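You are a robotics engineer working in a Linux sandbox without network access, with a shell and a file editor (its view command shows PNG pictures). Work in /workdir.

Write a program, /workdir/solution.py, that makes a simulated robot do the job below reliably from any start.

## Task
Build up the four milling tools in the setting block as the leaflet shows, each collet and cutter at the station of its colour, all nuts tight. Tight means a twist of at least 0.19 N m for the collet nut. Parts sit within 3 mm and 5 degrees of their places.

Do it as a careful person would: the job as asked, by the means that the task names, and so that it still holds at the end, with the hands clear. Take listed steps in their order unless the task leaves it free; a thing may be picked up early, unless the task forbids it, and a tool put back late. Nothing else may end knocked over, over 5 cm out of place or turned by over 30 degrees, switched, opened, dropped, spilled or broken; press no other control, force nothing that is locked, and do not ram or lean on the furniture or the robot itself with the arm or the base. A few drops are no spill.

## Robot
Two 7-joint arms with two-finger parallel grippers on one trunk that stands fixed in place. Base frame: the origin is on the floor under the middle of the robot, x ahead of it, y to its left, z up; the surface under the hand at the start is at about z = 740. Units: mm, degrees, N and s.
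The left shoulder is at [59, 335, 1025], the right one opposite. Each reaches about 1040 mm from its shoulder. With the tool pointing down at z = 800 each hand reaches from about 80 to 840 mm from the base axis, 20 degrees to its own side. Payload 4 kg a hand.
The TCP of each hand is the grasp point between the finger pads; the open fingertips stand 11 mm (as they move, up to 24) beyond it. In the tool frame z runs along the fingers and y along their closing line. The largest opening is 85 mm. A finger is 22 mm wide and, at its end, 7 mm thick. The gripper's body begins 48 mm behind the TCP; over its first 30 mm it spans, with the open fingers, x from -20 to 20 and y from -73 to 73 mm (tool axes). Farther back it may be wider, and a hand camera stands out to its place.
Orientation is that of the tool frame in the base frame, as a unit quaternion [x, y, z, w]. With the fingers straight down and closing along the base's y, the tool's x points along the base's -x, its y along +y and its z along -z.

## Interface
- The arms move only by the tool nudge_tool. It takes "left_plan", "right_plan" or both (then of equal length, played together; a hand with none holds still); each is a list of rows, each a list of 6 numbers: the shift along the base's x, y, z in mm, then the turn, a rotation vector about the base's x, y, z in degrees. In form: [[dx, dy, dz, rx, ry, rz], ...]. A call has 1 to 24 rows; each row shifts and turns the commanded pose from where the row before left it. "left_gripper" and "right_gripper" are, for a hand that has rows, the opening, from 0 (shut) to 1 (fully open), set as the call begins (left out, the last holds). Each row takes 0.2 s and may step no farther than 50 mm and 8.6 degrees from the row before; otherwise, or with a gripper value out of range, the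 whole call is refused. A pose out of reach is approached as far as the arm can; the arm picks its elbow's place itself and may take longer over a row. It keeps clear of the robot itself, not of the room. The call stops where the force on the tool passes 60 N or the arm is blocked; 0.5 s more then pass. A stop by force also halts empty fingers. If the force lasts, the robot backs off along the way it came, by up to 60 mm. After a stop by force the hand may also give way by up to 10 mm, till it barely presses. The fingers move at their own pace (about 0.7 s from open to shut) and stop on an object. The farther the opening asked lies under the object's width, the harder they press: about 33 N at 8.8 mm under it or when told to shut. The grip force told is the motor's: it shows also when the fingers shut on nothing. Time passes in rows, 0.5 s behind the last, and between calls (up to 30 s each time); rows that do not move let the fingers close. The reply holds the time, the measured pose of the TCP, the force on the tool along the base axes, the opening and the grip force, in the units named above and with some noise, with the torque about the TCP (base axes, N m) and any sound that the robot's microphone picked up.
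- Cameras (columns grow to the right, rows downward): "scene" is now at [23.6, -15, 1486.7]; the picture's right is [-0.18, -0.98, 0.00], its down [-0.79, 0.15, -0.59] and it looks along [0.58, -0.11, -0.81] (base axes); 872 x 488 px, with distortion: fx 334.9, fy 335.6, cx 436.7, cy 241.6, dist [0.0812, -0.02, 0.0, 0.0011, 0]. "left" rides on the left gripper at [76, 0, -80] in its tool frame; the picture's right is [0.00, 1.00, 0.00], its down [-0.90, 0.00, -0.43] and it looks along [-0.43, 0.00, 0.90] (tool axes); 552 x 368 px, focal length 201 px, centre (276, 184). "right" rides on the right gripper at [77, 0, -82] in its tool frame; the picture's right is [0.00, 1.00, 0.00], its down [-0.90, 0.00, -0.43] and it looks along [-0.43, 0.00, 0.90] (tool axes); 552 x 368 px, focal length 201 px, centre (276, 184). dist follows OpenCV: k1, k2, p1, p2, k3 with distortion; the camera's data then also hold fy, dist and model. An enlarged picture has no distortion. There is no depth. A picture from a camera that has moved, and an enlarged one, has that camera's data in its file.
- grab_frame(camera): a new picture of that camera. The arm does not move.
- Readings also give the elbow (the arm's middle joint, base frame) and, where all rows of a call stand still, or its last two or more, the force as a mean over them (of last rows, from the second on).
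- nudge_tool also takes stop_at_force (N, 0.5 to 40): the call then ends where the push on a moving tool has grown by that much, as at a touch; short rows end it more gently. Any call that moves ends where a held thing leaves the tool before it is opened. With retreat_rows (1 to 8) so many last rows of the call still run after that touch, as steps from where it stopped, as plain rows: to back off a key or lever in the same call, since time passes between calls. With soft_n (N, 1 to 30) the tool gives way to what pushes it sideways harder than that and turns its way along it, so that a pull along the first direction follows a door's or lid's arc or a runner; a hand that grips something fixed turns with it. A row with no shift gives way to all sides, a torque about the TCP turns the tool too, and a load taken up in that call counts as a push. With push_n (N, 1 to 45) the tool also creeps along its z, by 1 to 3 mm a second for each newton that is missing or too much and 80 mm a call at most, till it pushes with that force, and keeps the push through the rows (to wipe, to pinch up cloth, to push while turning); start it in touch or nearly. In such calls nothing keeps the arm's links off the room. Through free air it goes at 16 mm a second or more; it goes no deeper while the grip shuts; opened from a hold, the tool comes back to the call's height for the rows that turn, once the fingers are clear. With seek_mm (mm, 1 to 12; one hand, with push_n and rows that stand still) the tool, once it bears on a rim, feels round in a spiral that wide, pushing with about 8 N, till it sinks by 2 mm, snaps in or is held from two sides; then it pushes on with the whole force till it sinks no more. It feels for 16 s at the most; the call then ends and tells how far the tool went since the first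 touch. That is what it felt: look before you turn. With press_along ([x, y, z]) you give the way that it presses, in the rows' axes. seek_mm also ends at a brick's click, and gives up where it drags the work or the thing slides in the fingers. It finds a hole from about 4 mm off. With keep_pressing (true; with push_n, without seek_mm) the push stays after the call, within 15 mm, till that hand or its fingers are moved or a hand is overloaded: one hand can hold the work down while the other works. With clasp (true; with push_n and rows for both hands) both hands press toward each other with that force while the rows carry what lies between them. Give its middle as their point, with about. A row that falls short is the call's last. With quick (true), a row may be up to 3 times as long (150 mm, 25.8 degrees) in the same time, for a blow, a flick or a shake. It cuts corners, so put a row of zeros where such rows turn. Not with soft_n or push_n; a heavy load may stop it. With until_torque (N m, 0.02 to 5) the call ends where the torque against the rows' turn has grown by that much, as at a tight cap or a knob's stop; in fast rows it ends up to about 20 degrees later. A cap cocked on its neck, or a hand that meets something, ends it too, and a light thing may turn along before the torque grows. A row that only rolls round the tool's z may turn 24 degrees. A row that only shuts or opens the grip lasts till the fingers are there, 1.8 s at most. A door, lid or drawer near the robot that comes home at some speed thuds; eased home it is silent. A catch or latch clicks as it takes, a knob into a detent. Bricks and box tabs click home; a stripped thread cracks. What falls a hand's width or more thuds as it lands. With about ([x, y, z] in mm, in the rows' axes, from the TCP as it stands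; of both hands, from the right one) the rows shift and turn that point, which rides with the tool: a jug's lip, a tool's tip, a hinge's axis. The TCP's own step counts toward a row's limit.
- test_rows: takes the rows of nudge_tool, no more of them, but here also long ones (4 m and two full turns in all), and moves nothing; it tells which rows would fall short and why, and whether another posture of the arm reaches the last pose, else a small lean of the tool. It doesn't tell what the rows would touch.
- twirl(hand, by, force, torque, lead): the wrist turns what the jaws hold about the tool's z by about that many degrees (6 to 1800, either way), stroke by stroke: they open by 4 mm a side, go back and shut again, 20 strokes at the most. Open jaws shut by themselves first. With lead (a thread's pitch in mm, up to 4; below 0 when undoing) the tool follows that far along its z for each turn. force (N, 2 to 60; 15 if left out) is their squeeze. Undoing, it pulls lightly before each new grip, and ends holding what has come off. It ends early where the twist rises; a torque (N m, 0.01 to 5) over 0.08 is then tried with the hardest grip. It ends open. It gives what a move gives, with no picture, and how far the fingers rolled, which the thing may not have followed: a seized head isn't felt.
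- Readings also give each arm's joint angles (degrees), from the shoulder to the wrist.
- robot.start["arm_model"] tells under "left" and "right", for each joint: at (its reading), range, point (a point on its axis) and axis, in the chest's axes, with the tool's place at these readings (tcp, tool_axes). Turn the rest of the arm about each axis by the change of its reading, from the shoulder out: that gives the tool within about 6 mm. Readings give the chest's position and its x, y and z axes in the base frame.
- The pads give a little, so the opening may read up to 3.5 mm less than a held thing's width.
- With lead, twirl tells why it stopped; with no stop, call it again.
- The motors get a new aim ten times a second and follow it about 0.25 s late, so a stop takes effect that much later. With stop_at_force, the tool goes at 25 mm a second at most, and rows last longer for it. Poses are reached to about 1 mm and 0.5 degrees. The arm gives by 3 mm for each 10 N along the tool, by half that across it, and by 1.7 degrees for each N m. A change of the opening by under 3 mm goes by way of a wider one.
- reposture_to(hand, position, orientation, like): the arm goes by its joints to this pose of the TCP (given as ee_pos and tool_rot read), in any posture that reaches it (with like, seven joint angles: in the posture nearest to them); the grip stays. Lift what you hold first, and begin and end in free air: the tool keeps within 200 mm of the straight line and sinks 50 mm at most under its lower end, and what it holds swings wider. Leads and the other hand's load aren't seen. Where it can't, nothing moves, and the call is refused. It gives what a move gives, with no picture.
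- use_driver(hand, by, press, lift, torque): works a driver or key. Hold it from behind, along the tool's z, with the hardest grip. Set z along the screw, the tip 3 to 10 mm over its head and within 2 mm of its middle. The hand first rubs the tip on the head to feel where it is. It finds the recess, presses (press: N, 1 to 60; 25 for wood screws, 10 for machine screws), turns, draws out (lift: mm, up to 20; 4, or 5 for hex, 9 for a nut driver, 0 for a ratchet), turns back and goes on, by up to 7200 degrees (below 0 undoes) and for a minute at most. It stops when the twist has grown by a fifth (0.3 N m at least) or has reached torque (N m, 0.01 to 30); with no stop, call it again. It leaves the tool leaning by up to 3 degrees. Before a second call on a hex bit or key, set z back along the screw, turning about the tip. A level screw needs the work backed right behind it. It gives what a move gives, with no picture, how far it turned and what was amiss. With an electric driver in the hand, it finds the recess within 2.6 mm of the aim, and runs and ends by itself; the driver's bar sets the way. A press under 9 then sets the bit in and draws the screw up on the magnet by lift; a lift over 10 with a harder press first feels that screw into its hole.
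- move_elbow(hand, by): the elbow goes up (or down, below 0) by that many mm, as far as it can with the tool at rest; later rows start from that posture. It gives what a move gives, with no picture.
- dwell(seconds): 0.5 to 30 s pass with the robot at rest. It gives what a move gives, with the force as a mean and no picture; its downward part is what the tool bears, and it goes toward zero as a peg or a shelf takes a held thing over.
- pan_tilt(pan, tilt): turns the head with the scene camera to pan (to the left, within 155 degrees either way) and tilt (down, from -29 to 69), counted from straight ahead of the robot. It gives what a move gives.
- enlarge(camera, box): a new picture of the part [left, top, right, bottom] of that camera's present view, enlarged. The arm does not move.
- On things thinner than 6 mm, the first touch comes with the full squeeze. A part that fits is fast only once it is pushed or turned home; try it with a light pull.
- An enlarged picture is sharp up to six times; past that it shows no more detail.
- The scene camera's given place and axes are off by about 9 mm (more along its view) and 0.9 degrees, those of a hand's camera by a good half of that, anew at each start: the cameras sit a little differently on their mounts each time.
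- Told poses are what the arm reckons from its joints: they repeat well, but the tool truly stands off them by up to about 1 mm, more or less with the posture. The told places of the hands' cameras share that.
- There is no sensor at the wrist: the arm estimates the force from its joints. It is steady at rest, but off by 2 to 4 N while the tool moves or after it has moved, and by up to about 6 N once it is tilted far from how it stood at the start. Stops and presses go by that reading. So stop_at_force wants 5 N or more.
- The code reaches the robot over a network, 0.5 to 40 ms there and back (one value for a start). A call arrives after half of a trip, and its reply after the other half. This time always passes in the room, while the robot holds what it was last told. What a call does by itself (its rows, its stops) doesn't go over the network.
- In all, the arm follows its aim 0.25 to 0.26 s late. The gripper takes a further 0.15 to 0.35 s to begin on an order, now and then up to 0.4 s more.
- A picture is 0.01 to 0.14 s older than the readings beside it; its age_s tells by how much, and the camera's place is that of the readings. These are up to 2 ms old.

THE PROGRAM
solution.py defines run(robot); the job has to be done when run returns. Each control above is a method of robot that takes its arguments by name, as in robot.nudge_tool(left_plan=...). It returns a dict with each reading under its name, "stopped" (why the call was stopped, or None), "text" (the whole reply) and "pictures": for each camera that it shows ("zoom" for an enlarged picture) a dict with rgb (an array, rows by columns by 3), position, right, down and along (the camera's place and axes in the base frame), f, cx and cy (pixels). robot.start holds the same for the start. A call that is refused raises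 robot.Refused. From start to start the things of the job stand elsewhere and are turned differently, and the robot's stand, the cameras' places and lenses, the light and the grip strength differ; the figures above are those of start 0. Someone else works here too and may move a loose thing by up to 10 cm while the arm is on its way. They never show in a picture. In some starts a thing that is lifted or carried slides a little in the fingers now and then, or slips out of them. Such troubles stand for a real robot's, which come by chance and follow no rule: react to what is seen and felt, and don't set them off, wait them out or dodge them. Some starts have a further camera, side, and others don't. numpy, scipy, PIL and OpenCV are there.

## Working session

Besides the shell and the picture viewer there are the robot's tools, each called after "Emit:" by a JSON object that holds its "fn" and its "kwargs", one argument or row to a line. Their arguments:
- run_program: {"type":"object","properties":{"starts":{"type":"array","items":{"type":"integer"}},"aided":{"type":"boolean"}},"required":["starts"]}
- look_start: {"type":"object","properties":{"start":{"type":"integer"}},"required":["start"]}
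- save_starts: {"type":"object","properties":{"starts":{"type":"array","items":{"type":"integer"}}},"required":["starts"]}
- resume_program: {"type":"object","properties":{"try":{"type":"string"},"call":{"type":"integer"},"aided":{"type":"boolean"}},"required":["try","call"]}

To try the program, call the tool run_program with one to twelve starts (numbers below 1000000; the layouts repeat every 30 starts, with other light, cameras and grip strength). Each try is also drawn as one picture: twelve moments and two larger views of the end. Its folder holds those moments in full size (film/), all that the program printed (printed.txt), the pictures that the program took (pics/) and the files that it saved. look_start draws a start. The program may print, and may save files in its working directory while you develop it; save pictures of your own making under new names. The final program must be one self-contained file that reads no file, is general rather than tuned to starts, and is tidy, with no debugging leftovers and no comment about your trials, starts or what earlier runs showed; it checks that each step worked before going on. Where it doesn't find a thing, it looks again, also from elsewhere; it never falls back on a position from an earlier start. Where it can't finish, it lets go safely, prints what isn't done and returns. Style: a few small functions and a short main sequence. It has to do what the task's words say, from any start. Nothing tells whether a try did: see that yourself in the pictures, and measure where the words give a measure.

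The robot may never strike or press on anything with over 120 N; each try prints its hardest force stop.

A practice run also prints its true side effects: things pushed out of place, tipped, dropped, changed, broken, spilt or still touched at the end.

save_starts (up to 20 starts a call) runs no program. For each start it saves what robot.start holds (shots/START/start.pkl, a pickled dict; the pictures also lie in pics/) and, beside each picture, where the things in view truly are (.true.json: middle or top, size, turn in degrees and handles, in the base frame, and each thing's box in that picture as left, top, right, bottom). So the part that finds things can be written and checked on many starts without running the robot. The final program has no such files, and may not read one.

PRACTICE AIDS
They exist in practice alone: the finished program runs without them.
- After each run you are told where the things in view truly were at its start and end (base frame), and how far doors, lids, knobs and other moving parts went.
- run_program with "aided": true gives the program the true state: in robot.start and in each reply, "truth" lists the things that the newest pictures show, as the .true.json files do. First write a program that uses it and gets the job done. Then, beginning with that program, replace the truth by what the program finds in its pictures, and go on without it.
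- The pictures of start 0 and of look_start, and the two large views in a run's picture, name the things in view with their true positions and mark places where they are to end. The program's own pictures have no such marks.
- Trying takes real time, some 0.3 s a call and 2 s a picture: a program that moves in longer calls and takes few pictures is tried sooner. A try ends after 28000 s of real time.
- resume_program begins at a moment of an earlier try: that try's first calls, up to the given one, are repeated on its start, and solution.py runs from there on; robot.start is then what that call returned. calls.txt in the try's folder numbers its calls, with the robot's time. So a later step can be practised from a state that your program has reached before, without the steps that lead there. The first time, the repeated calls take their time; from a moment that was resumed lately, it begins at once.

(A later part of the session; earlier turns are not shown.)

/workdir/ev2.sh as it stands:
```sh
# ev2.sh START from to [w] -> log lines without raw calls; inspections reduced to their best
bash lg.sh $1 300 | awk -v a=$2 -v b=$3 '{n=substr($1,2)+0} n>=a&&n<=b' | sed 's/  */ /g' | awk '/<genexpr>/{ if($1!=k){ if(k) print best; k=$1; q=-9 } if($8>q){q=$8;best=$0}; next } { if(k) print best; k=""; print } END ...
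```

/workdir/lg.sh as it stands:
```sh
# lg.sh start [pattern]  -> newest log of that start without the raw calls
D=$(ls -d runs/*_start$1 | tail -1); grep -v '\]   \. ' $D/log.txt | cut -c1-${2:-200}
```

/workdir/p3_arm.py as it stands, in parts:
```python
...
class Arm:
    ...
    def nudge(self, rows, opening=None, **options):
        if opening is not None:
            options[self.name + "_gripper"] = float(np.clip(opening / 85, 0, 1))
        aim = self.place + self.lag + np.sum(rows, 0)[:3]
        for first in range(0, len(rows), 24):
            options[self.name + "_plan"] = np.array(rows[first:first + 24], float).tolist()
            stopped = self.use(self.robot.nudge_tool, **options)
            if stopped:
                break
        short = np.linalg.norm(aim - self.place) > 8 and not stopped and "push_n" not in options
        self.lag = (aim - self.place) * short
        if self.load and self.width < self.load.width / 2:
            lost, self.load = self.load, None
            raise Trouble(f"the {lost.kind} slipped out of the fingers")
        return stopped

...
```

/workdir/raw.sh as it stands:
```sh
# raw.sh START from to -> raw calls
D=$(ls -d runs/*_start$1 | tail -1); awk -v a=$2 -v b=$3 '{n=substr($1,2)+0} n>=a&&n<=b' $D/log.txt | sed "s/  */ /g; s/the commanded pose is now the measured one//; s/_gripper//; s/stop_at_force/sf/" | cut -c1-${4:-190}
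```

Emit:
{"fn": "run_program", "kwargs": {
  "starts": [3,8,9,10,13,106,107,108,109],
  "aided": true
}}

```text
start 3: the program ran to its end; ended at 1170 s after 599 calls; force stops 0; side effects: none; picture: runs/019_start3/film.png
truly, at the start (base frame, mm): tool holder middle [654.0, -57.0, 780.0], turned 6.0 degrees; red collet middle [509.0, -579.0, 758.0], turned -157.0 degrees; twist drill middle [794.0, -563.0, 786.0], turned -58.0 degrees; tool holder middle [558.0, -299.0, 780.0], turned 114.0 degrees; blue collet middle [549.0, -457.0, 758.0], turned -132.0 degrees; end mill middle [847.0, -647.0, 786.0], turned -58.0 degrees; tool holder middle [761.0, -326.0, 780.0], turned -152.0 degrees; green collet middle [558.0, -620.0, 758.0], turned -10.0 degrees; ball mill middle [767.0, -520.0, 786.0], turned -58.0 degrees; tool holder middle [638.0, 217.0, 780.0], turned 170.0 degrees; yellow collet middle [444.0, -405.0, 758.0], turned -83.0 degrees; reamer middle [820.0, -605.0, 786.0], turned -58.0 degrees; collet nut middle [456.0, 161.0, 753.0], turned 113.0 degrees; collet nut middle [543.0, -9.0, 753.0], turned -103.0 degrees; collet nut middle [570.0, 115.0, 753.0], turned -146.0 degrees; collet nut middle [557.0, -221.0, 753.0], turned 39.0 degrees
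truly, at the end (base frame, mm): tool holder middle [680.0, -212.0, 793.0], turned 90.0 degrees; red collet middle [680.0, -136.0, 828.0], turned -157.0 degrees; twist drill middle [681.0, -136.0, 844.0], turned -26.0 degrees; tool holder middle [680.0, -289.0, 793.0], turned 92.0 degrees; blue collet middle [679.0, -212.0, 828.0], turned -136.0 degrees; end mill middle [679.0, -212.0, 844.0], turned -63.0 degrees; tool holder middle [680.0, -364.0, 793.0], turned -88.0 degrees; green collet middle [680.0, -288.0, 828.0], turned -8.0 degrees; ball mill middle [680.0, -288.0, 844.0], turned -58.0 degrees; tool holder middle [680.0, -136.0, 793.0], turned 91.0 degrees; yellow collet middle [680.0, -364.0, 828.0], turned -86.0 degrees; reamer middle [680.0, -364.0, 844.0], turned -57.0 degrees; collet nut middle [680.0, -136.0, 838.0], turned -135.0 degrees; collet nut middle [127.0, -177.0, 59.0], turned -49.0 degrees; collet nut middle [680.0, -212.0, 838.0], turned 27.0 degrees; collet nut middle [680.0, -364.0, 838.0], turned -110.0 degrees
The green tool is not finished: the nut could not be fitted.

start 8: the program ran to its end; ended at 1016 s after 402 calls; force stops 0; side effects: none; picture: runs/019_start8/film.png
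truly, at the start (base frame, mm): tool holder middle [845.0, 115.0, 780.0], turned -104.0 degrees; red collet middle [396.0, -554.0, 758.0], turned -125.0 degrees; twist drill middle [685.0, -458.0, 786.0], turned -112.0 degrees; tool holder middle [702.0, 2.0, 780.0], turned -8.0 degrees; blue collet middle [579.0, -389.0, 758.0], turned -133.0 degrees; end mill middle [648.0, -551.0, 786.0], turned -112.0 degrees; tool holder middle [720.0, 280.0, 780.0], turned 156.0 degrees; green collet middle [515.0, -626.0, 758.0], turned -84.0 degrees; ball mill middle [703.0, -411.0, 786.0], turned -112.0 degrees; tool holder middle [688.0, -84.0, 780.0], turned 94.0 degrees; yellow collet middle [400.0, -356.0, 762.0], turned -101.0 degrees; reamer middle [666.0, -504.0, 786.0], turned -112.0 degrees; collet nut middle [328.0, 134.0, 753.0], turned -28.0 degrees; collet nut middle [408.0, -9.0, 753.0], turned 130.0 degrees; collet nut middle [357.0, 69.0, 753.0], turned -97.0 degrees; collet nut middle [495.0, -182.0, 753.0], turned 41.0 degrees
truly, at the end (base frame, mm): tool holder middle [580.0, -162.0, 793.0], turned -89.0 degrees; red collet middle [580.0, -86.0, 828.0], turned -125.0 degrees; twist drill middle [580.0, -87.0, 844.0], turned -109.0 degrees; tool holder middle [580.0, -238.0, 793.0], turned -90.0 degrees; blue collet middle [580.0, -162.0, 828.0], turned -144.0 degrees; end mill middle [580.0, -162.0, 844.0], turned -112.0 degrees; tool holder middle [580.0, -86.0, 793.0], turned 91.0 degrees; green collet middle [580.0, -239.0, 828.0], turned -82.0 degrees; ball mill middle [580.0, -238.0, 844.0], turned -113.0 degrees; tool holder middle [580.0, -315.0, 793.0], turned 92.0 degrees; yellow collet middle [580.0, -314.0, 828.0], turned -121.0 degrees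; reamer middle [580.0, -315.0, 844.0], turned -112.0 degrees; collet nut middle [580.0, -86.0, 838.0], turned 154.0 degrees; collet nut middle [580.0, -238.0, 838.0], turned -122.0 degrees; collet nut middle [580.0, -162.0, 838.0], turned 50.0 degrees; collet nut middle [580.0, -315.0, 838.0], turned -132.0 degrees

start 9: the program ran to its end; ended at 1013 s after 411 calls; force stops 0; side effects: none; picture: runs/019_start9/film.png
truly, at the start (base frame, mm): tool holder middle [533.0, -136.0, 780.0], turned -64.0 degrees; red collet middle [629.0, -516.0, 762.0], turned -90.0 degrees; twist drill middle [737.0, -476.0, 786.0], turned -65.0 degrees; tool holder middle [527.0, 295.0, 780.0], turned 12.0 degrees; blue collet middle [420.0, -372.0, 758.0], turned -170.0 degrees; end mill middle [779.0, -567.0, 786.0], turned -65.0 degrees; tool holder middle [680.0, 287.0, 780.0], turned 39.0 degrees; green collet middle [656.0, -641.0, 758.0], turned -72.0 degrees; ball mill middle [717.0, -430.0, 786.0], turned -65.0 degrees; tool holder middle [815.0, -160.0, 780.0], turned 158.0 degrees; yellow collet middle [494.0, -523.0, 758.0], turned 86.0 degrees; reamer middle [758.0, -521.0, 786.0], turned -65.0 degrees; collet nut middle [475.0, 176.0, 753.0], turned 109.0 degrees; collet nut middle [588.0, 174.0, 753.0], turned -90.0 degrees; collet nut middle [448.0, 46.0, 753.0], turned -138.0 degrees; collet nut middle [602.0, -2.0, 753.0], turned -6.0 degrees
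truly, at the end (base frame, mm): tool holder middle [680.0, -238.0, 793.0], turned -89.0 degrees; red collet middle [680.0, -86.0, 828.0], turned -103.0 degrees; twist drill middle [680.0, -86.0, 844.0], turned -13.0 degrees; tool holder middle [680.0, -86.0, 793.0], turned 89.0 degrees; blue collet middle [680.0, -162.0, 828.0], turned -169.0 degrees; end mill middle [680.0, -162.0, 844.0], turned -46.0 degrees; tool holder middle [680.0, -162.0, 793.0], turned 91.0 degrees; green collet middle [680.0, -238.0, 828.0], turned -69.0 degrees; ball mill middle [680.0, -238.0, 844.0], turned -65.0 degrees; tool holder middle [680.0, -314.0, 793.0], turned 91.0 degrees; yellow collet middle [680.0, -314.0, 828.0], turned 84.0 degrees; reamer middle [680.0, -314.0, 844.0], turned -64.0 degrees; collet nut middle [680.0, -86.0, 838.0], turned -71.0 degrees; collet nut middle [680.0, -162.0, 838.0], turned 83.0 degrees; collet nut middle [680.0, -238.0, 838.0], turned -32.0 degrees; collet nut middle [680.0, -314.0, 838.0], turned 126.0 degrees

start 10: the program ran to its end; ended at 1018 s after 401 calls; force stops 0; side effects: none; picture: runs/019_start10/film.png
truly, at the start (base frame, mm): tool holder middle [440.0, -153.0, 780.0], turned -176.0 degrees; red collet middle [401.0, -423.0, 758.0], turned -133.0 degrees; twist drill middle [739.0, -503.0, 786.0], turned -83.0 degrees; tool holder middle [664.0, 255.0, 780.0], turned 133.0 degrees; blue collet middle [496.0, -395.0, 758.0], turned 95.0 degrees; end mill middle [752.0, -602.0, 786.0], turned -83.0 degrees; tool holder middle [855.0, 78.0, 780.0], turned 120.0 degrees; green collet middle [488.0, -597.0, 758.0], turned -2.0 degrees; ball mill middle [733.0, -453.0, 786.0], turned -83.0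 degrees; tool holder middle [765.0, -299.0, 780.0], turned -146.0 degrees; yellow collet middle [419.0, -363.0, 758.0], turned -13.0 degrees; reamer middle [745.0, -552.0, 786.0], turned -83.0 degrees; collet nut middle [415.0, 169.0, 753.0], turned 123.0 degrees; collet nut middle [502.0, 92.0, 753.0], turned 162.0 degrees; collet nut middle [450.0, 20.0, 753.0], turned -96.0 degrees; collet nut middle [523.0, -59.0, 753.0], turned -153.0 degrees
truly, at the end (base frame, mm): tool holder middle [630.0, -238.0, 793.0], turned 89.0 degrees; twist drill middle [630.0, -86.0, 844.0], turned -81.0 degrees; tool holder middle [630.0, -86.0, 793.0], turned 92.0 degrees; end mill middle [630.0, -163.0, 844.0], turned -59.0 degrees; tool holder middle [630.0, -163.0, 793.0], turned 91.0 degrees; ball mill middle [630.0, -237.0, 844.0], turned -83.0 degrees; tool holder middle [630.0, -314.0, 793.0], turned -89.0 degrees; yellow collet middle [630.0, -313.0, 828.0], turned -15.0 degrees; reamer middle [630.0, -314.0, 844.0], turned -83.0 degrees; collet nut middle [630.0, -86.0, 838.0], turned -53.0 degrees; collet nut middle [630.0, -163.0, 838.0], turned -33.0 degrees; collet nut middle [630.0, -238.0, 838.0], turned 57.0 degrees; collet nut middle [630.0, -314.0, 838.0], turned 1.0 degrees; collet rack middle [580.0, -510.0, 748.0], turned -90.0 degrees; shank rack middle [742.0, -527.0, 754.0], turned -83.0 degrees

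start 13: the program ran to its end; ended at 1811 s after 816 calls; force stops 0; side effects: ts holder0 is still touched; picture: runs/019_start13/film.png
truly, at the start (base frame, mm): tool holder middle [316.0, 162.0, 780.0], turned -94.0 degrees; red collet middle [396.0, -337.0, 758.0], turned -98.0 degrees; twist drill middle [634.0, -415.0, 786.0], turned -84.0 degrees; tool holder middle [842.0, 211.0, 780.0], turned -120.0 degrees; blue collet middle [541.0, -295.0, 758.0], turned 53.0 degrees; end mill middle [646.0, -514.0, 786.0], turned -84.0 degrees; tool holder middle [713.0, -50.0, 780.0], turned -55.0 degrees; green collet middle [383.0, -430.0, 758.0], turned 162.0 degrees; ball mill middle [629.0, -365.0, 786.0], turned -84.0 degrees; tool holder middle [722.0, -243.0, 780.0], turned -4.0 degrees; yellow collet middle [332.0, -319.0, 758.0], turned -154.0 degrees; reamer middle [640.0, -464.0, 786.0], turned -84.0 degrees; collet nut middle [402.0, 281.0, 753.0], turned 13.0 degrees; collet nut middle [520.0, 252.0, 753.0], turned -168.0 degrees; collet nut middle [477.0, -10.0, 753.0], turned 139.0 degrees; collet nut middle [520.0, 134.0, 753.0], turned -102.0 degrees
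truly, at the end (base frame, mm): tool holder middle [105.0, 115.0, 762.0], turned -76.0 degrees; twist drill middle [580.0, 14.0, 844.0], turned -88.0 degrees; tool holder middle [580.0, 14.0, 793.0], turned -92.0 degrees; blue collet middle [541.0, -295.0, 758.0], turned 53.0 degrees; end mill middle [646.0, -514.0, 786.0], turned -84.0 degrees; tool holder middle [580.0, -138.0, 793.0], turned -88.0 degrees; ball mill middle [580.0, -138.0, 844.0], turned -82.0 degrees; tool holder middle [580.0, -214.0, 793.0], turned 89.0 degrees; yellow collet middle [580.0, -214.0, 828.0], turned -158.0 degrees; reamer middle [580.0, -214.0, 844.0], turned -86.0 degrees; collet nut middle [580.0, 14.0, 838.0], turned 176.0 degrees; collet nut middle [580.0, -138.0, 838.0], turned -58.0 degrees; collet nut middle [477.0, -10.0, 753.0], turned 139.0 degrees; collet nut middle [580.0, -214.0, 838.0], turned 43.0 degrees; collet rack middle [530.0, -410.0, 748.0], turned -90.0 degrees; shank rack middle [637.0, -439.0, 754.0], turned -84.0 degrees
The blue tool is not finished: the holder was not found.

start 106: the program ran to its end; ended at 1281 s after 539 calls; force stops 0; side effects: none; picture: runs/019_start106/film.png
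truly, at the start (base frame, mm): tool holder middle [756.0, 321.0, 780.0], turned 2.0 degrees; red collet middle [411.0, -361.0, 758.0], turned 71.0 degrees; twist drill middle [755.0, -330.0, 786.0], turned -102.0 degrees; tool holder middle [657.0, 355.0, 780.0], turned -120.0 degrees; blue collet middle [554.0, -304.0, 758.0], turned -144.0 degrees; end mill middle [734.0, -428.0, 786.0], turned -102.0 degrees; tool holder middle [464.0, -19.0, 780.0], turned 55.0 degrees; green collet middle [419.0, -478.0, 758.0], turned 2.0 degrees; ball mill middle [766.0, -281.0, 786.0], turned -102.0 degrees; tool holder middle [732.0, -126.0, 780.0], turned -14.0 degrees; yellow collet middle [669.0, -389.0, 758.0], turned 18.0 degrees; reamer middle [745.0, -379.0, 786.0], turned -102.0 degrees; collet nut middle [447.0, 362.0, 753.0], turned 69.0 degrees; collet nut middle [518.0, 291.0, 753.0], turned -171.0 degrees; collet nut middle [478.0, 204.0, 753.0], turned 156.0 degrees; collet nut middle [524.0, 79.0, 753.0], turned -36.0 degrees
truly, at the end (base frame, mm): tool holder middle [630.0, -112.0, 793.0], turned -90.0 degrees; twist drill middle [630.0, -36.0, 844.0], turned -107.0 degrees; tool holder middle [630.0, -36.0, 793.0], turned 89.0 degrees; end mill middle [630.0, -111.0, 844.0], turned -104.0 degrees; tool holder middle [630.0, -188.0, 793.0], turned 92.0 degrees; ball mill middle [630.0, -188.0, 844.0], turned -101.0 degrees; tool holder middle [630.0, -264.0, 793.0], turned -91.0 degrees; yellow collet middle [630.0, -264.0, 828.0], turned 17.0 degrees; reamer middle [630.0, -264.0, 844.0], turned -103.0 degrees; collet nut middle [630.0, -36.0, 838.0], turned -124.0 degrees; collet nut middle [630.0, -112.0, 838.0], turned -66.0 degrees; collet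 nut middle [630.0, -188.0, 838.0], turned -66.0 degrees; collet nut middle [630.0, -264.0, 838.0], turned 70.0 degrees; collet rack middle [580.0, -460.0, 748.0], turned -90.0 degrees

start 107: the program ran to its end; ended at 1047 s after 426 calls; force stops 0; side effects: none; picture: runs/019_start107/film.png
truly, at the start (base frame, mm): tool holder middle [708.0, 249.0, 780.0], turned -16.0 degrees; red collet middle [430.0, -479.0, 758.0], turned 111.0 degrees; twist drill middle [696.0, -545.0, 786.0], turned -101.0 degrees; tool holder middle [850.0, 148.0, 780.0], turned 80.0 degrees; blue collet middle [495.0, -440.0, 758.0], turned -175.0 degrees; end mill middle [677.0, -643.0, 786.0], turned -101.0 degrees; tool holder middle [448.0, -220.0, 780.0], turned -124.0 degrees; green collet middle [390.0, -580.0, 758.0], turned -146.0 degrees; ball mill middle [705.0, -496.0, 786.0], turned -101.0 degrees; tool holder middle [753.0, -95.0, 780.0], turned -5.0 degrees; yellow collet middle [576.0, -554.0, 762.0], turned -91.0 degrees; reamer middle [686.0, -594.0, 786.0], turned -101.0 degrees; collet nut middle [628.0, 189.0, 753.0], turned -164.0 degrees; collet nut middle [562.0, 92.0, 753.0], turned 4.0 degrees; collet nut middle [423.0, -51.0, 753.0], turned -163.0 degrees; collet nut middle [502.0, 21.0, 753.0], turned 172.0 degrees
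truly, at the end (base frame, mm): tool holder middle [630.0, -136.0, 793.0], turned -91.0 degrees; twist drill middle [630.0, -136.0, 844.0], turned -103.0 degrees; tool holder middle [630.0, -212.0, 793.0], turned 88.0 degrees; end mill middle [630.0, -212.0, 844.0], turned -101.0 degrees; tool holder middle [630.0, -364.0, 793.0], turned -89.0 degrees; ball mill middle [630.0, -287.0, 844.0], turned -103.0 degrees; tool holder middle [630.0, -288.0, 793.0], turned -90.0 degrees; yellow collet middle [630.0, -364.0, 828.0], turned -90.0 degrees; reamer middle [630.0, -364.0, 844.0], turned -100.0 degrees; collet nut middle [630.0, -136.0, 838.0], turned 9.0 degrees; collet nut middle [630.0, -212.0, 838.0], turned 180.0 degrees; collet nut middle [630.0, -364.0, 838.0], turned 18.0 degrees; collet nut middle [630.0, -288.0, 838.0], turned -119.0 degrees; collet rack middle [575.0, -579.0, 748.0], turned -91.0 degrees; shank rack middle [690.0, -570.0, 754.0], turned -101.0 degrees

start 108: the program ran to its end; ended at 1154 s after 474 calls; force stops 0; side effects: none; picture: runs/019_start108/film.png
truly, at the start (base frame, mm): tool holder middle [411.0, 97.0, 780.0], turned 150.0 degrees; red collet middle [399.0, -516.0, 758.0], turned -30.0 degrees; twist drill middle [716.0, -616.0, 786.0], turned -80.0 degrees; tool holder middle [756.0, 129.0, 780.0], turned 121.0 degrees; blue collet middle [506.0, -411.0, 758.0], turned 93.0 degrees; end mill middle [732.0, -714.0, 786.0], turned -80.0 degrees; tool holder middle [544.0, -297.0, 780.0], turned 163.0 degrees; green collet middle [480.0, -639.0, 758.0], turned -4.0 degrees; ball mill middle [707.0, -566.0, 786.0], turned -80.0 degrees; tool holder middle [742.0, -252.0, 780.0], turned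 164.0 degrees; yellow collet middle [484.0, -568.0, 758.0], turned -11.0 degrees; reamer middle [724.0, -665.0, 786.0], turned -80.0 degrees; collet nut middle [424.0, 13.0, 753.0], turned 125.0 degrees; collet nut middle [429.0, -68.0, 753.0], turned -161.0 degrees; collet nut middle [510.0, -32.0, 753.0], turned -87.0 degrees; collet nut middle [510.0, -183.0, 753.0], turned 165.0 degrees
truly, at the end (base frame, mm): tool holder middle [630.0, -262.0, 793.0], turned -90.0 degrees; twist drill middle [631.0, -186.0, 844.0], turned -66.0 degrees; tool holder middle [630.0, -186.0, 793.0], turned 92.0 degrees; blue collet middle [630.0, -262.0, 828.0], turned 95.0 degrees; end mill middle [630.0, -262.0, 844.0], turned -50.0 degrees; tool holder middle [630.0, -414.0, 793.0], turned 91.0 degrees; ball mill middle [629.0, -338.0, 844.0], turned -82.0 degrees; tool holder middle [630.0, -338.0, 793.0], turned 91.0 degrees; yellow collet middle [630.0, -414.0, 828.0], turned -11.0 degrees; reamer middle [630.0, -414.0, 844.0], turned -80.0 degrees; collet nut middle [630.0, -186.0, 838.0], turned -51.0 degrees; collet nut middle [630.0, -338.0, 838.0], turned 12.0 degrees; collet nut middle [630.0, -262.0, 838.0], turned 77.0 degrees; collet nut middle [630.0, -414.0, 838.0], turned -26.0 degrees; collet rack middle [580.0, -610.0, 748.0], turned -90.0 degrees; shank rack middle [719.0, -640.0, 754.0], turned -80.0 degrees

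start 109: the program ran to its end; ended at 1011 s after 395 calls; force stops 0; side effects: none; picture: runs/019_start109/film.png
truly, at the start (base frame, mm): tool holder middle [595.0, 220.0, 780.0], turned -12.0 degrees; red collet middle [400.0, -575.0, 758.0], turned -112.0 degrees; twist drill middle [689.0, -496.0, 786.0], turned -101.0 degrees; tool holder middle [707.0, -302.0, 780.0], turned -52.0 degrees; blue collet middle [452.0, -480.0, 758.0], turned -125.0 degrees; end mill middle [669.0, -594.0, 786.0], turned -101.0 degrees; tool holder middle [595.0, -16.0, 780.0], turned 53.0 degrees; green collet middle [421.0, -666.0, 758.0], turned -41.0 degrees; ball mill middle [699.0, -447.0, 786.0], turned -101.0 degrees; tool holder middle [458.0, -271.0, 780.0], turned -109.0 degrees; yellow collet middle [516.0, -449.0, 758.0], turned -4.0 degrees; reamer middle [679.0, -545.0, 786.0], turned -101.0 degrees; collet nut middle [488.0, 195.0, 753.0], turned -99.0 degrees; collet nut middle [358.0, -5.0, 753.0], turned 73.0 degrees; collet nut middle [528.0, 72.0, 753.0], turned 159.0 degrees; collet nut middle [465.0, -66.0, 753.0], turned -53.0 degrees
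truly, at the end (base frame, mm): tool holder middle [630.0, -136.0, 793.0], turned -90.0 degrees; red collet middle [630.0, -136.0, 828.0], turned -118.0 degrees; twist drill middle [630.0, -136.0, 844.0], turned -102.0 degrees; tool holder middle [630.0, -364.0, 793.0], turned -90.0 degrees; blue collet middle [630.0, -211.0, 828.0], turned -120.0 degrees; end mill middle [630.0, -211.0, 844.0], turned -94.0 degrees; tool holder middle [630.0, -212.0, 793.0], turned 92.0 degrees; green collet middle [631.0, -288.0, 828.0], turned -42.0 degrees; ball mill middle [631.0, -288.0, 844.0], turned -100.0 degrees; tool holder middle [630.0, -288.0, 793.0], turned -90.0 degrees; yellow collet middle [630.0, -364.0, 828.0], turned -4.0 degrees; reamer middle [630.0, -364.0, 844.0], turned -101.0 degrees; collet nut middle [630.0, -136.0, 838.0], turned 3.0 degrees; collet nut middle [630.0, -288.0, 838.0], turned 177.0 degrees; collet nut middle [630.0, -212.0, 838.0], turned -99.0 degrees; collet nut middle [630.0, -364.0, 838.0], turned 127.0 degrees
```

```bash
cd /workdir; for s in 3 8 9 10 13 106 107 108 109; do echo == $s; grep "^.\{0,12\} X t\|^.\{0,12\} X find\|notyet\|END" runs/019_start$s/log.txt | sed 's/X transfer//; s/slipped out of the fingers/slip/; s/\[\([0-9]*\) [0-9]*\]/\1/' | tr '\n' ';' | cut -c1-900; echo; done
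```

```text
== 3
370  the nut is not in its station;513  the nut is not where it was;555  the nut is out of reach;557  the nut is out of reach;559  the nut is out of reach;561  the nut is out of reach;563  the nut is out of reach;565  the nut is out of reach;567  the nut is out of reach;569  the nut is out of reach;571  the nut is out of reach;573  the nut is out of reach;599 END real 2872 cpu 260 MB 360;

== 8
402 END real 2304 cpu 116 MB 362;

== 9
411 END real 2208 cpu 113 MB 366;

== 10
401 END real 2298 cpu 117 MB 358;

== 13
112  the holder slip;142  the right arm did not get to its place (None);149  the holder is not where it was;816 END real 5383 cpu 1715 MB 351;

== 106
93  the holder slip;124 notyet holder red;129  the holder is not where it was;270  the collet slip;326  the cutter slip;419  the nut slip;539 END real 2859 cpu 254 MB 366;

== 107
363  the nut is not where it was;426 END real 2424 cpu 133 MB 367;

== 108
128  the holder slip;157 notyet holder blue;200  the holder slip;474 END real 2795 cpu 245 MB 368;

== 109
395 END real 2271 cpu 120 MB 364;
```

```bash
cd /workdir && bash raw.sh 3 355 372 230; bash ev2.sh 3 372 560 200
```

```text
[355 613] . nudge r 2 [-1.1 -1.2 1.5] -> [ 679.5 -211.7 896.5] F [-0.3 0.1 -1.4] w 53.9 J [ 8 51 -5 54 4 74 16] 
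[356 616] . nudge r 11 [ 0. 0. -40.4] {'sf': 9} -> [ 679.6 -212.2 854.9] F [ 1.7 1.3 -1. ] w 53.9 J [ 8 53 -5 57 5 69 16] 
[357 680] . twirl r 1 [0 0 0] {'by': 1800, 'lead': 1.5, 'torque': 0.35} -> [ 679.4 -211.8 851.9] F [0.7 0.8 0.2] w 59.8 J [ 25 56 36 58 -31 73 -163] ['fingers rolled: 920.0', 'strokes: 6']
[358 732] . twirl r 1 [0 0 0] {'by': 1800, 'lead': 1.5, 'torque': 0.35} -> [ 679.6 -212.2 852. ] F [ 1.1 -0.6 -1.3] w 59.8 J [ 9 53 -2 57 1 69 -6] STOP ['fingers rolled: 361.0', 'strokes: 5', 'stopped: the twist at the wrist rose 
[359 733] . nudge r 3 [ 0. 0. 65.] -> [ 680.1 -212.6 917.1] F [ 0.6 0.3 -0.9] w 59.8 J [ 9 50 -1 51 1 78 -6] 
[360 733] M 59 screw_down nut q 0.68 p 1.00 moved [ 0.4 -0.5 -4.6] at [ 680. -212.2 826. ] err [-0. -0.2 1. ] tilt 0.0/0
[360 733] TIGHT blue
[361 733] PLAN nut black right [544.8 -10.4 765. 90. 0. 0. ] [ 679.8 -288.7 855.6 90. 0. 0. ] seat
[362 742] . nudge r 20 [-135.3 202.2 -112.1] {'right': 0.63} -> [544.5 -9.9 804.6] F [ 0.6 0.9 -1.2] w 53.9 J [ 23 52 -19 74 18 56 43] 
[363 742] M 60 sight nut q 0.80 p 0.97 moved [-1.3 1.2 0.7] at [543.4 -9.2 740.2] err [ 0.4 -0.2 0.2] tilt 0.0/0
[364 744] . nudge r 2 [-1.1 0.7 1.1] -> [543.6 -9.6 806.2] F [ 0.8 0.5 -1.5] w 53.9 J [ 23 51 -19 74 18 56 43] 
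[365 746] . nudge r 11 [ 0. 0. -40.5] {'sf': 9} -> [543.8 -9.2 765.1] F [ 0.8 0.4 -1. ] w 53.9 J [ 23 55 -18 75 19 51 43] 
[366 748] . nudge r 1 [0. 0. 0.] {'right': 0.0} -> [543.7 -9.1 765.3] F [ 0.4 0.5 -0.8] w 38.8 J [ 23 55 -18 75 19 51 43] 
[368 752] . nudge r 17 [ 136.1 -279.5 156.8] -> [ 671.3 -274.8 941. ] F [ 0.5 -0.7 -1.7] w 0.0 J [ -3 48 -21 53 15 80 76] STOP ['heard: thud, thud', 'stopped in row 15 (right hand): the held thing left the tool; ']
[369 753] . nudge r 2 [ 0. 0. 10.] {'right': 0.63} -> [ 670.7 -272.6 951.3] F [ 1.2 0.2 -1.2] w 53.5 J [ -3 48 -21 52 15 81 76] 
[370 753] M 61 seated nut q 0.22 p 0.31 moved [-0.5 -0.4 -5.6] at [ 679.3 -289.1 824.4] err [ -0.7 -77.1 -0.6] tilt 0.2/0
[370 753] X transfer the nut is not in its station
[371 757] . nudge r 14 [-69.8 -88.3 48.7] {'right': 1.0} -> [ 601. -360.5 999.9] F [-0.1 0.6 -0.6] w 85.0 J [-7 23 -4 87 0 54 8] 
[382 759] S nut black 26 1.26@557,-221 0.50@687,-35L-9 0.35@701,-75L-12 0.34@685,-415L90 0.33@725,-9U 0.30@676,-75L180
[386 784] M 66 <genexpr> nut q 0.03 p 0.39 moved [ 3. -9.7 -1.6] at [676.8 -44.6 758.3] err [ 9.7 91.6 -80.1] tilt 92.0/0
[390 790] M 69 <genexpr> nut q -0.01 p 0.42 moved [-0.1 -1.9 -1.7] at [688.5 -74.5 758.2] err [ 21.3 59.2 -79.7] tilt 89.4/0
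[394 798] M 74 <genexpr> nut q 0.19 p 1.00 moved [-4.7 -2.8 -9.2] at [ 679.9 -431. 752.7] err [ -0. -206.1 -87.2] tilt 98.4/0
[398 805] M 77 <genexpr> nut q 0.01 p 0.58 moved [ 0.3 -0.2 1.1] at [725.5 -9.2 767.1] err [ 45.5 126.8 -83.9] tilt 180.0/0
[402 810] M 81 <genexpr> nut q -0.03 p 1.00 moved [ 9.4 -5.1 13.6] at [698.7 -79. 773.7] err [ 5.7 57. -65.2] tilt 93.7/0
[406 818] M 83 <genexpr> nut q 0.14 p 0.62 moved [-5.3 1. 1. ] at [ 755.2 -523.3 767.1] err [ 75.2 -311.3 -83.9] tilt 180.0/0
[410 823] M 87 <genexpr> nut q -0.03 p 0.45 moved [-9. 5.6 6.3] at [ 714.7 -431.6 766. ] err [ 43.2 -209.8 -71.3] tilt 87.1/0
[414 828] M 92 <genexpr> nut q 0.05 p 0.21 moved [ -9.9 -7.5 -16. ] at [ 620.7 -488.8 744. ] err [ 76.7 -267.3 -8.9] tilt 89.4/0
[418 833] M 94 <genexpr> nut q 0.05 p 0.00 moved [ 0.3 -8.6 -6.8] at [ 767.8 -517.4 752.8] err [ 98.7 -298.4 -85. ] tilt 89.2/0
[492 878] S nut black 26 1.25@557,-222 0.55@416,597L-158 0.52@787,530L-55 0.50@259,-178L42 0.50@903,-399L-89 0.48@487,519L-149
[497 916] M 99 <genexpr> nut q 0.03 p 0.88 moved [ 5.7 -8.8 -16.1] at [434.5 591.3 744.1] err [-258. 723.9 -93.9] tilt 89.7/0
[501 924] M 107 <genexpr> nut q 0.02 p 1.00 moved [ -0.5 -9.8 -13.1] at [778.2 530.6 746.3] err [106.4 656.6 -91.4] tilt 88.9/0
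[506 934] M 109 <genexpr> nut q -0.00 p 0.00 moved [ 0. 1. -1.] at [ 248.3 -183.8 759. ] err [-298. 44.5 6. ] tilt 90.0/0
[510 941] M 118 <genexpr> nut q 0.35 p 0.00 moved [-0.9 -6.6 15.9] at [ 899.5 -393.2 776.6] err [ 220.9 -194.1 -62.6] tilt 95.4/0
[511 941] PLAN nut black right [ 897.4 -402.9 781.9 -49.1 40. 0. ] [ 514.9 -100. 765.9 0. 45.4 0. ] STAGE hold 1 lies True
[513 947] M 119 sight nut q -0.19 p 0.24 moved [-0.3 -0.3 -0.6] at [ 899.2 -393.5 776. ] err [ 220.8 -194.4 -63. ] tilt 94.4/0
[513 947] X transfer the nut is not where it was
[525 954] S nut black 26 0.48@955,-272L-87 0.37@954,-412L99 0.29@974,-418L135 0.29@972,-291L-145 0.29@1058,-24L-59 0.27@708,-415L-75
[529 973] M 124 <genexpr> nut q 0.09 p 0.56 moved [-2.6 0.2 -2.3] at [ 949.9 -259.3 757.6] err [272.4 -60. -80.7] tilt 91.5/0
[533 980] M 129 <genexpr> nut q 0.24 p 0.47 moved [-5.3 -1. 13.8] at [ 953.2 -425. 772.9] err [ 270.8 -200.2 -64. ] tilt 85.1/0
[537 985] M 133 <genexpr> nut q 0.12 p 0.23 moved [-10.7 5.9 8.1] at [ 972.9 -420. 768.1] err [ 282.9 -199.8 -69.9] tilt 90.0/0
[541 990] M 139 <genexpr> nut q 0.10 p 0.56 moved [-7.7 10.5 1.8] at [ 973.4 -271.5 761.7] err [283.9 -68.4 -76.7] tilt 91.7/0
[545 995] M 140 <genexpr> nut q 0.09 p 0.09 moved [ 4.5 7.2 -7.7] at [1057.7 -4.4 752.3] err [382.7 119.6 -86.1] tilt 91.6/0
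[549 1003] M 145 <genexpr> nut q 0.25 p 1.00 moved [-7.7 2.7 0.8] at [ 699.3 -399.2 760.7] err [ 20.5 -200.2 -77.5] tilt 90.6/0
[553 1008] M 151 <genexpr> nut q 0.29 p 0.40 moved [-7. -9.1 -3.5] at [ 957.9 -389.6 756.8] err [ 278.8 -190.6 -81.8] tilt 92.7/0
[555 1008] X plan the nut is out of reach
[555 1008] X transfer the nut is out of reach
[557 1008] X plan the nut is out of reach
[557 1008] X transfer the nut is out of reach
[559 1008] X plan the nut is out of reach
[559 1008] X transfer the nut is out of reach
```

```bash
cd /workdir && bash raw.sh 13 104 150 230 | grep -v genexpr; bash ev2.sh 13 124 131 200
```

```text
[104 122] . nudge l 18 [-125.3 586.8 128. ] -> [449.1 599.6 999.6] F [ 2.1 -1.3 -0.2] w 42.5 J [-30 17 14 97 -17 56 52] 
[105 122] PLAN holder steel right [316.1 160.7 815. 60. 0. 0. ] [579.8 -62. 828.2 62.8 0. 0. ] seat
[106 127] . nudge r 20 [-133.5 761.8 -141.7] {'right': 0.54} -> [316.7 161.4 857. ] F [-0.6 -0.9 -0.5] w 46.5 J [ 41 50 -42 77 34 65 -27] 
[107 127] M 4 sight holder q 0.72 p 1.00 moved [0.3 0. 0.7] at [316.4 160.7 740.4] err [ 0.4 -1.3 0.9] tilt 0.0/0 yaw 0.3
[108 128] . nudge r 2 [0. 0. 1.3] -> [316.4 161.2 858.4] F [ 0.1 -0.1 -0.4] w 46.5 J [ 41 50 -42 77 34 65 -27] 
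[109 131] . nudge r 11 [ 0. 0. -42.7] {'sf': 9} -> [316.5 160.8 815.7] F [-0.8 -0.6 -0.6] w 46.0 J [ 41 53 -39 79 36 60 -28] 
[110 133] . nudge r 1 [0. 0. 0.] {'right': 0.0} -> [316.7 161.1 816.2] F [-1.5 -2.3 0.3] w 31.5 J [ 41 53 -40 79 36 60 -28] 
[112 135] . nudge r 17 [ 263.3 -222.6 70.6] -> [388.4 101.9 939.3] F [ 2.7 -2.3 -0.9] w 0.0 J [ 30 43 -44 73 30 74 -14] STOP ['stopped in row 8 (right hand): the held thing left the tool; ']
[112 135] X transfer the holder slipped out of the fingers
[113 140] . nudge r 18 [ 61.6 -701.9 60.7] -> [ 445.7 -598.1 1000.7] F [-0.3 1. 0.5] w 0.0 J [-65 19 -32 96 2 54 34] 
[114 143] . nudge l 14 [ -91.8 -531. 0.4] {'left': 1.0} -> [356.7 68.3 999.3] F [0.7 0.3 0.1] w 85.2 J [ 26 15 -19 97 5 67 -12] 
[120 145] . nudge l 5 [135.9 38.4 0.7] {'left': 1.0} -> [493.2 107.3 999.7] F [ 1.3 -0.4 1.2] w 85.2 J [ 17 27 -15 80 7 73 1] 
[125 145] S holder steel 50 0.44@197,145L-167 0.17@218,145L-2 0.16@615,153L-92 0.14@609,111L-90 0.13@509,-11L-44 0.13@494,9L75
[126 178] . nudge l 8 [-239.4 -121.7 0.3] {'left': 1.0} -> [ 252.7 -14.9 1000.8] F [ 1.9 -0.3 -0.8] w 85.2 J [ 40 16 -26 97 8 67 -15] 
[128 179] . nudge l 5 [141.4 -7.6 -0.8] {'left': 1.0} -> [394.7 -22.5 999. ] F [ 1. -1.1 0.8] w 85.2 J [ 32 28 -22 80 10 73 -1] 
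[130 198] . nudge l 16 [ 55.3 622.5 1. ] -> [ 450. 600.9 1000.5] F [ 0.8 -0.6 -0.3] w 85.2 J [-33 17 9 97 -15 56 51] 
[131 198] PLAN holder steel right [213.6 142.7 777.3 12.8 -32. 20. ] [432.3 192. 778.6 180. -31.9 0. ] STAGE hold 1 lies True
[132 203] . nudge r 20 [-227.7 721.5 -168.9] {'right': 0.72} -> [217.2 124.8 831.7] F [-0.8 -2.3 -0.2] w 61.5 J [ 26 56 -42 88 -1 56 -37] 
[133 203] M 20 sight holder q 0.54 p 0.57 moved [0.6 0.9 0.1] at [237.1 154.3 762.7] err [-0.4 -0.7 1. ] tilt 89.6/90 yaw -0.1
[134 206] . nudge r 6 [ 1.4 -0.6 0.4] -> [219.3 123.9 832. ] F [-0.2 -1. -0.1] w 61.5 J [ 26 56 -42 88 -1 56 -37] 
[135 209] . nudge r 15 [ -4.4 19.4 -54.6] {'sf': 9} -> [214.6 143.3 778.3] F [-0.3 -1.1 0.6] w 61.5 J [ 29 62 -40 85 0 52 -37] 
[136 211] . nudge r 1 [0. 0. 0.] {'right': 0.0} -> [214.5 143.2 778.6] F [-0.7 -0.9 0. ] w 52.0 J [ 29 62 -41 86 0 51 -37] 
[138 215] . nudge r 24 [174.1 39. 87.7] -> [295.2 161.2 866.4] F [-2. -0.7 -6.1] w 52.0 J [ 60 72 -8 23 3 117 13] ['right hand out of reach, approached as far as the arm can: row 14 (row 14: joint 6 at its end (1 is at the shoulde
[139 218] . nudge r 9 [ 43.5 9.8 -56.6] -> [339. 171.3 809.7] F [-1.4 -2.4 -5.7] w 52.0 J [ 67 73 5 29 6 104 47] 
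[140 220] . nudge r 8 [0. 0. 0.] -> [339. 171. 809.5] F [-2.4 -1.9 -5.1] w 52.0 J [ 67 73 5 29 6 104 47] 
[141 225] . nudge r 22 [-218.9 -43.1 -0.1] -> [119.4 127.7 809.6] F [-0.9 -1.7 -5.2] w 52.0 J [ 74 50 14 86 -37 72 -29] 
[142 227] . nudge r 8 [0. 0. 0.] -> [119.5 127.8 809.8] F [-0.4 -2.3 -5.9] w 52.0 J [ 74 50 14 86 -37 72 -29] 
[142 227] X transfer the right arm did not get to its place (None)
[143 230] . nudge r 13 [ 0. 0. -49.1] {'sf': 9} -> [119.9 127.6 783. ] F [-1. -1.3 -3.3] w 52.0 J [ 73 52 13 86 -37 69 -28] STOP 
[144 231] . nudge r 1 [0. 0. 0.] {'right': 0.75} -> [120. 127.3 783. ] F [ 0.2 -2.3 0. ] w 64.8 J [ 73 52 13 86 -37 69 -28] 
[145 232] . nudge r 2 [ 0. 0. 60.] -> [120. 127.1 842.8] F [-0.8 -1.4 -1. ] w 64.8 J [ 74 46 14 85 -35 75 -32] 
[146 232] PLAN holder steel right [214. 143.6 777.3 192.9 32. -20. ] [ 428.5 -100. 778.4 0. 31.6 0. ] STAGE hold 1 lies True
[147 238] . nudge r 24 [84.4 -2.4 -1.7] {'right': 0.72} -> [204.4 124.4 840.9] F [-1.6 -1.8 -0.6] w 61.5 J [ 22 47 -50 108 15 29 98] 
[148 240] . nudge r 7 [14.1 -0.4 -9.2] {'right': 0.72} -> [217.1 124.7 830.8] F [-1.5 -1.6 -0.1] w 61.5 J [ 19 65 -61 87 19 58 124] 
[149 240] M 21 sight holder q 0.03 p 0.00 moved [ 0.8 -2.2 -0.3] at [237.9 152.2 762.4] err [92.3 29. 0.6] tilt 89.8/90 yaw -2.5
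[149 240] X transfer the holder is not where it was
[150 246] . nudge r 24 [ 199.6 -621.2 145. ] -> [ 417.3 -496.9 975.1] F [-1. 1.3 0. ] w 61.5 J [-75 14 -46 112 -3 46 60] 
[125 145] S holder steel 50 0.44@197,145L-167 0.17@218,145L-2 0.16@615,153L-92 0.14@609,111L-90 0.13@509,-11L-44 0.13@494,9L75
[129 179] M 12 <genexpr> holder q 0.50 p 0.75 moved [-0.3 -1.3 2. ] at [236.6 153.4 762.6] err [-0.9 -1.6 0.7] tilt 89.9/90 yaw -0.2
[131 198] PLAN holder steel right [213.6 142.7 777.3 12.8 -32. 20. ] [432.3 192. 778.6 180. -31.9 0. ] STAGE hold 1 lies True
```

```bash
cd /workdir && grep "^\[13[89] \|^\[14[0-2] " runs/019_start13/log.txt | sed 's/  */ /g' | cut -c1-700; cat t18.py; grep -h "held thing left" runs/01[2489]_start*/log.txt | sed 's/  */ /g; s/F \[.*\] w/w/; s/J \[[^]]*\]//; s/(.* hand): the held.*//' | cut -c1-170
```

```text
[138 215] . nudge r 24 [174.1 39. 87.7] -> [295.2 161.2 866.4] F [-2. -0.7 -6.1] w 52.0 J [ 60 72 -8 23 3 117 13] ['right hand out of reach, approached as far as the arm can: row 14 (row 14: joint 6 at its end (1 is at the shoulder); short by 7.0 mm and 5.0 degrees)']
[139 218] . nudge r 9 [ 43.5 9.8 -56.6] -> [339. 171.3 809.7] F [-1.4 -2.4 -5.7] w 52.0 J [ 67 73 5 29 6 104 47] 
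[140 220] . nudge r 8 [0. 0. 0.] -> [339. 171. 809.5] F [-2.4 -1.9 -5.1] w 52.0 J [ 67 73 5 29 6 104 47] 
[141 225] . nudge r 22 [-218.9 -43.1 -0.1] -> [119.4 127.7 809.6] F [-0.9 -1.7 -5.2] w 52.0 J [ 74 50 14 86 -37 72 -29] 
[142 227] . nudge r 8 [0. 0. 0.] -> [119.5 127.8 809.8] F [-0.4 -2.3 -5.9] w 52.0 J [ 74 50 14 86 -37 72 -29] 
[142 227] X transfer the right arm did not get to its place (None)
import re,glob,numpy as np
num=lambda s:np.array([float(x) for x in re.findall(r'-?\d+\.?\d*',s)])
n=0
for f in sorted(glob.glob('runs/01[456]_*/log.txt')):
    last={}
    for l in open(f):
        m=re.match(r'\[(\d+) \d+\]\s+\. (\w+) ([lr]) (\d+) \[([^\]]*)\].*-> \[([^\]]*)\] F \[([^\]]*)\].* J \[([^\]]*)\](.*)',l)
        if not m: continue
        c,k,h,rows,s,p,F,J,rest=m.groups(); p=num(p)
        if k=='nudge' and h in last and not rest.strip() and 'push_n' not in l:
            miss=p-last[h]-num(s); n+=1
            if np.linalg.norm(miss)>7: print(f[5:16],c,h,rows,num(s).round(),'at',p.round(),'miss',miss.round(),'F',num(F).round(),'J',num(J).astype(int))
        last[h]=p
print(n)
[83 93] . nudge l 22 [-270.4 -279.5 50.6] -> [767. 147.9 926.8] w 0.0 STOP ['stopped in row 9 
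[83 91] . nudge l 20 [ 42.7 -348.4 51.1] -> [654.5 52.8 910.6] w 0.0 STOP ['heard: thud', 'stopped in row 11 
[83 91] . nudge l 24 [-137.8 -362.8 50.7] -> [691. 279.5 950.5] w 0.0 STOP ['stopped in row 8 
[117 143] . nudge r 11 [ 148. -101.7 50.2] -> [ 623.3 -201. 898.2] w 0.0 STOP ['stopped in row 8 
[105 128] . nudge r 16 [-121.6 -122.4 70.8] -> [666.1 -91.4 939. ] w 0.0  STOP ['stopped in row 9 
[413 474] . nudge r 14 [-85.5 191.2 134.9] -> [ 661.6 -505.2 956.6] w 0.0  STOP ['stopped in row 7 
[516 563] . nudge r 17 [ 253.4 -219.1 157. ] -> [330.9 131.5 943.4] w 0.0  STOP ['stopped in row 8 
[537 603] . nudge r 24 [ 108.7 -580.5 99.2] -> [402.6 61.8 892. ] w 0.0  STOP ['stopped in row 9 
[99 111] . nudge l 20 [ -2.2 -450.2 71.3] -> [680.6 275.2 950.3] w 0.0  STOP ['stopped in row 7 
[304 429] . nudge l 19 [ 140.9 -361.7 157. ] -> [489.2 325.8 944.3] w 0.0  STOP ['stopped in row 7 
[93 96] . nudge l 19 [ -28.3 -390.5 70.3] -> [655.6 329.9 956.2] w 0.0  STOP ['stopped in row 7 
[270 434] . nudge r 14 [211.1 289.5 125.2] -> [ 468.4 -407.3 909.7] w 0.0  STOP ['stopped in row 8 
[326 507] . nudge r 18 [-125.6 293.4 135.1] -> [ 742.6 -329.8 955.7] w 0.0  STOP ['stopped in row 7 
[419 638] . nudge l 20 [ 181.1 -397.5 156.6] -> [529.2 177.4 943.6] w 0.0  STOP ['heard: thud', 'stopped in row 13 
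[128 160] . nudge r 19 [ 219.2 -358.3 70.5] -> [449.6 35. 940.9] w 0.0  STOP ['stopped in row 8 
[200 306] . nudge r 19 [ 86.6 -118.9 70.4] -> [ 555.5 -312.1 939.4] w 0.0  STOP ['stopped in row 7 
[112 135] . nudge r 17 [ 263.3 -222.6 70.6] -> [388.4 101.9 939.3] w 0.0  STOP ['stopped in row 8 
[368 752] . nudge r 17 [ 136.1 -279.5 156.8] -> [ 671.3 -274.8 941. ] w 0.0  STOP ['heard: thud, thud', 'stopped in row 15 
```

```bash
cd /workdir && sed -i "s#runs/01\[456\]_#runs/01[456789]_#" t18.py && python3 t18.py | cut -c1-200; grep -h "out of reach, appr" runs/01[5789]_*/log.txt | sed 's/.*\[.\(right\|left\) hand out/\1 out/' | cut -c1-200 | sed 's/[0-9.]\+/N/g' | sort | uniq -c | sort -rn | head
```

```text
014_start3/ 90 l 11 [  0.   0. -31.] at [ 678. -133.  833.] miss [ 1. -1.  7.] F [-2. -0.  3.] J [ 31  59 -10  53   8  43   3]
015_start32 86 l 3 [ 0.  0. 55.] at [858.  56. 859.] miss [ -1.   0. -10.] F [ 1. -2. -7.] J [ 10  61 -14  54   2  26  15]
015_start32 88 l 1 [0. 0. 0.] at [857.  56. 869.] miss [ 2. -1. 13.] F [ 3. -0.  0.] J [17 79 -9  1  4 76 13]
015_start32 142 r 24 [ 500.  499. -140.] at [948. -99. 896.] miss [-3.  3. 37.] F [-20.  -4.  31.] J [ 36  71  45  50 -35  13 -11]
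015_start39 254 r 24 [ 498.  426. -178.] at [948. -24. 830.] miss [-0.  0.  8.] F [-8. -5. 10.] J [ 32  77  25  37  19  18 -52]
015_start39 256 r 16 [-241. -186.  128.] at [ 708. -211.  949.] miss [ 1. -1. -9.] F [-2. -5.  1.] J [ 14  31  11 105  77 -14 -72]
016_start33 106 l 3 [ 0.  0. 46.] at [ 679. -136.  876.] miss [ 0. -0. -7.] F [-0.  1.  1.] J [ 28  59 -18  48  12  52   8]
016_start44 182 l 24 [ -46. -590.   92.] at [ 675. -307.  890.] miss [ -1.   3. -26.] F [-2. -2. -6.] J [ 58  63  29  51 -43  25  20]
016_start44 184 l 24 [ 47. 587. -20.] at [723. 276. 863.] miss [ 2. -4. 22.] F [-3. -1. -2.] J [-25  51 -20  88 -60  33 115]
016_start44 198 l 24 [ -49. -581.   71.] at [ 675. -306.  867.] miss [ -1.   3. -17.] F [-5.  0. -4.] J [ 48  63  13  52 -45  22  42]
016_start44 199 l 1 [0. 0. 0.] at [ 677. -308.  885.] miss [ 2. -2. 18.] F [-0.  0. -4.] J [ 48  62  13  51 -45  23  41]
016_start46 136 l 24 [-107. -562.  105.] at [ 626. -261.  910.] miss [-1. -0. -9.] F [ 2. -1. -7.] J [ 54  59  32  47 -44  51  32]
016_start46 137 l 2 [  0.   0. -34.] at [ 627. -263.  890.] miss [ 1. -2. 15.] F [-1.  1. -1.] J [ 54  60  30  49 -45  48  33]
016_start46 422 l 1 [0. 0. 0.] at [446. 366. 789.] miss [ 2. -0.  8.] F [ 2.  1. 20.] J [-32  35 -11 128 -60  19 132]
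017_start62 98 l 1 [0. 0. 0.] at [897. 147. 891.] miss [ 4. -1. 24.] F [-0. -0.  0.] J [ 12  77  14   2 -15  73   1]
017_start65 92 l 3 [ 0.  0. 79.] at [823. 111. 884.] miss [-2.  0. -9.] F [ 0. -0. -7.] J [ 12  60 -14  42  18  54 -15]
017_start70 155 l 3 [ 0.  0. 62.] at [848.  80. 864.] miss [ -2.   0. -12.] F [ 2. -1. -6.] J [14 61 -8 47  8 40 -1]
10734
     13 left out of reach, approached as far as the arm can: row N (row N: joint N at its end (N is at the shoulder); short by N mm and N degrees)']
      3 right out of reach, approached as far as the arm can: row N (row N: joint N at its end (N is at the shoulder); short by N mm and N degrees)']
      2 right out of reach, approached as far as the arm can: row N (row N: joint N, N at its end (N is at the shoulder); short by N mm and N degrees)']
      1 right out of reach, approached as far as the arm can: row N (row N: joint N at its end (N is at the shoulder); short by N mm and N degrees)', 'stops so far: N, the hardest at N N']
```

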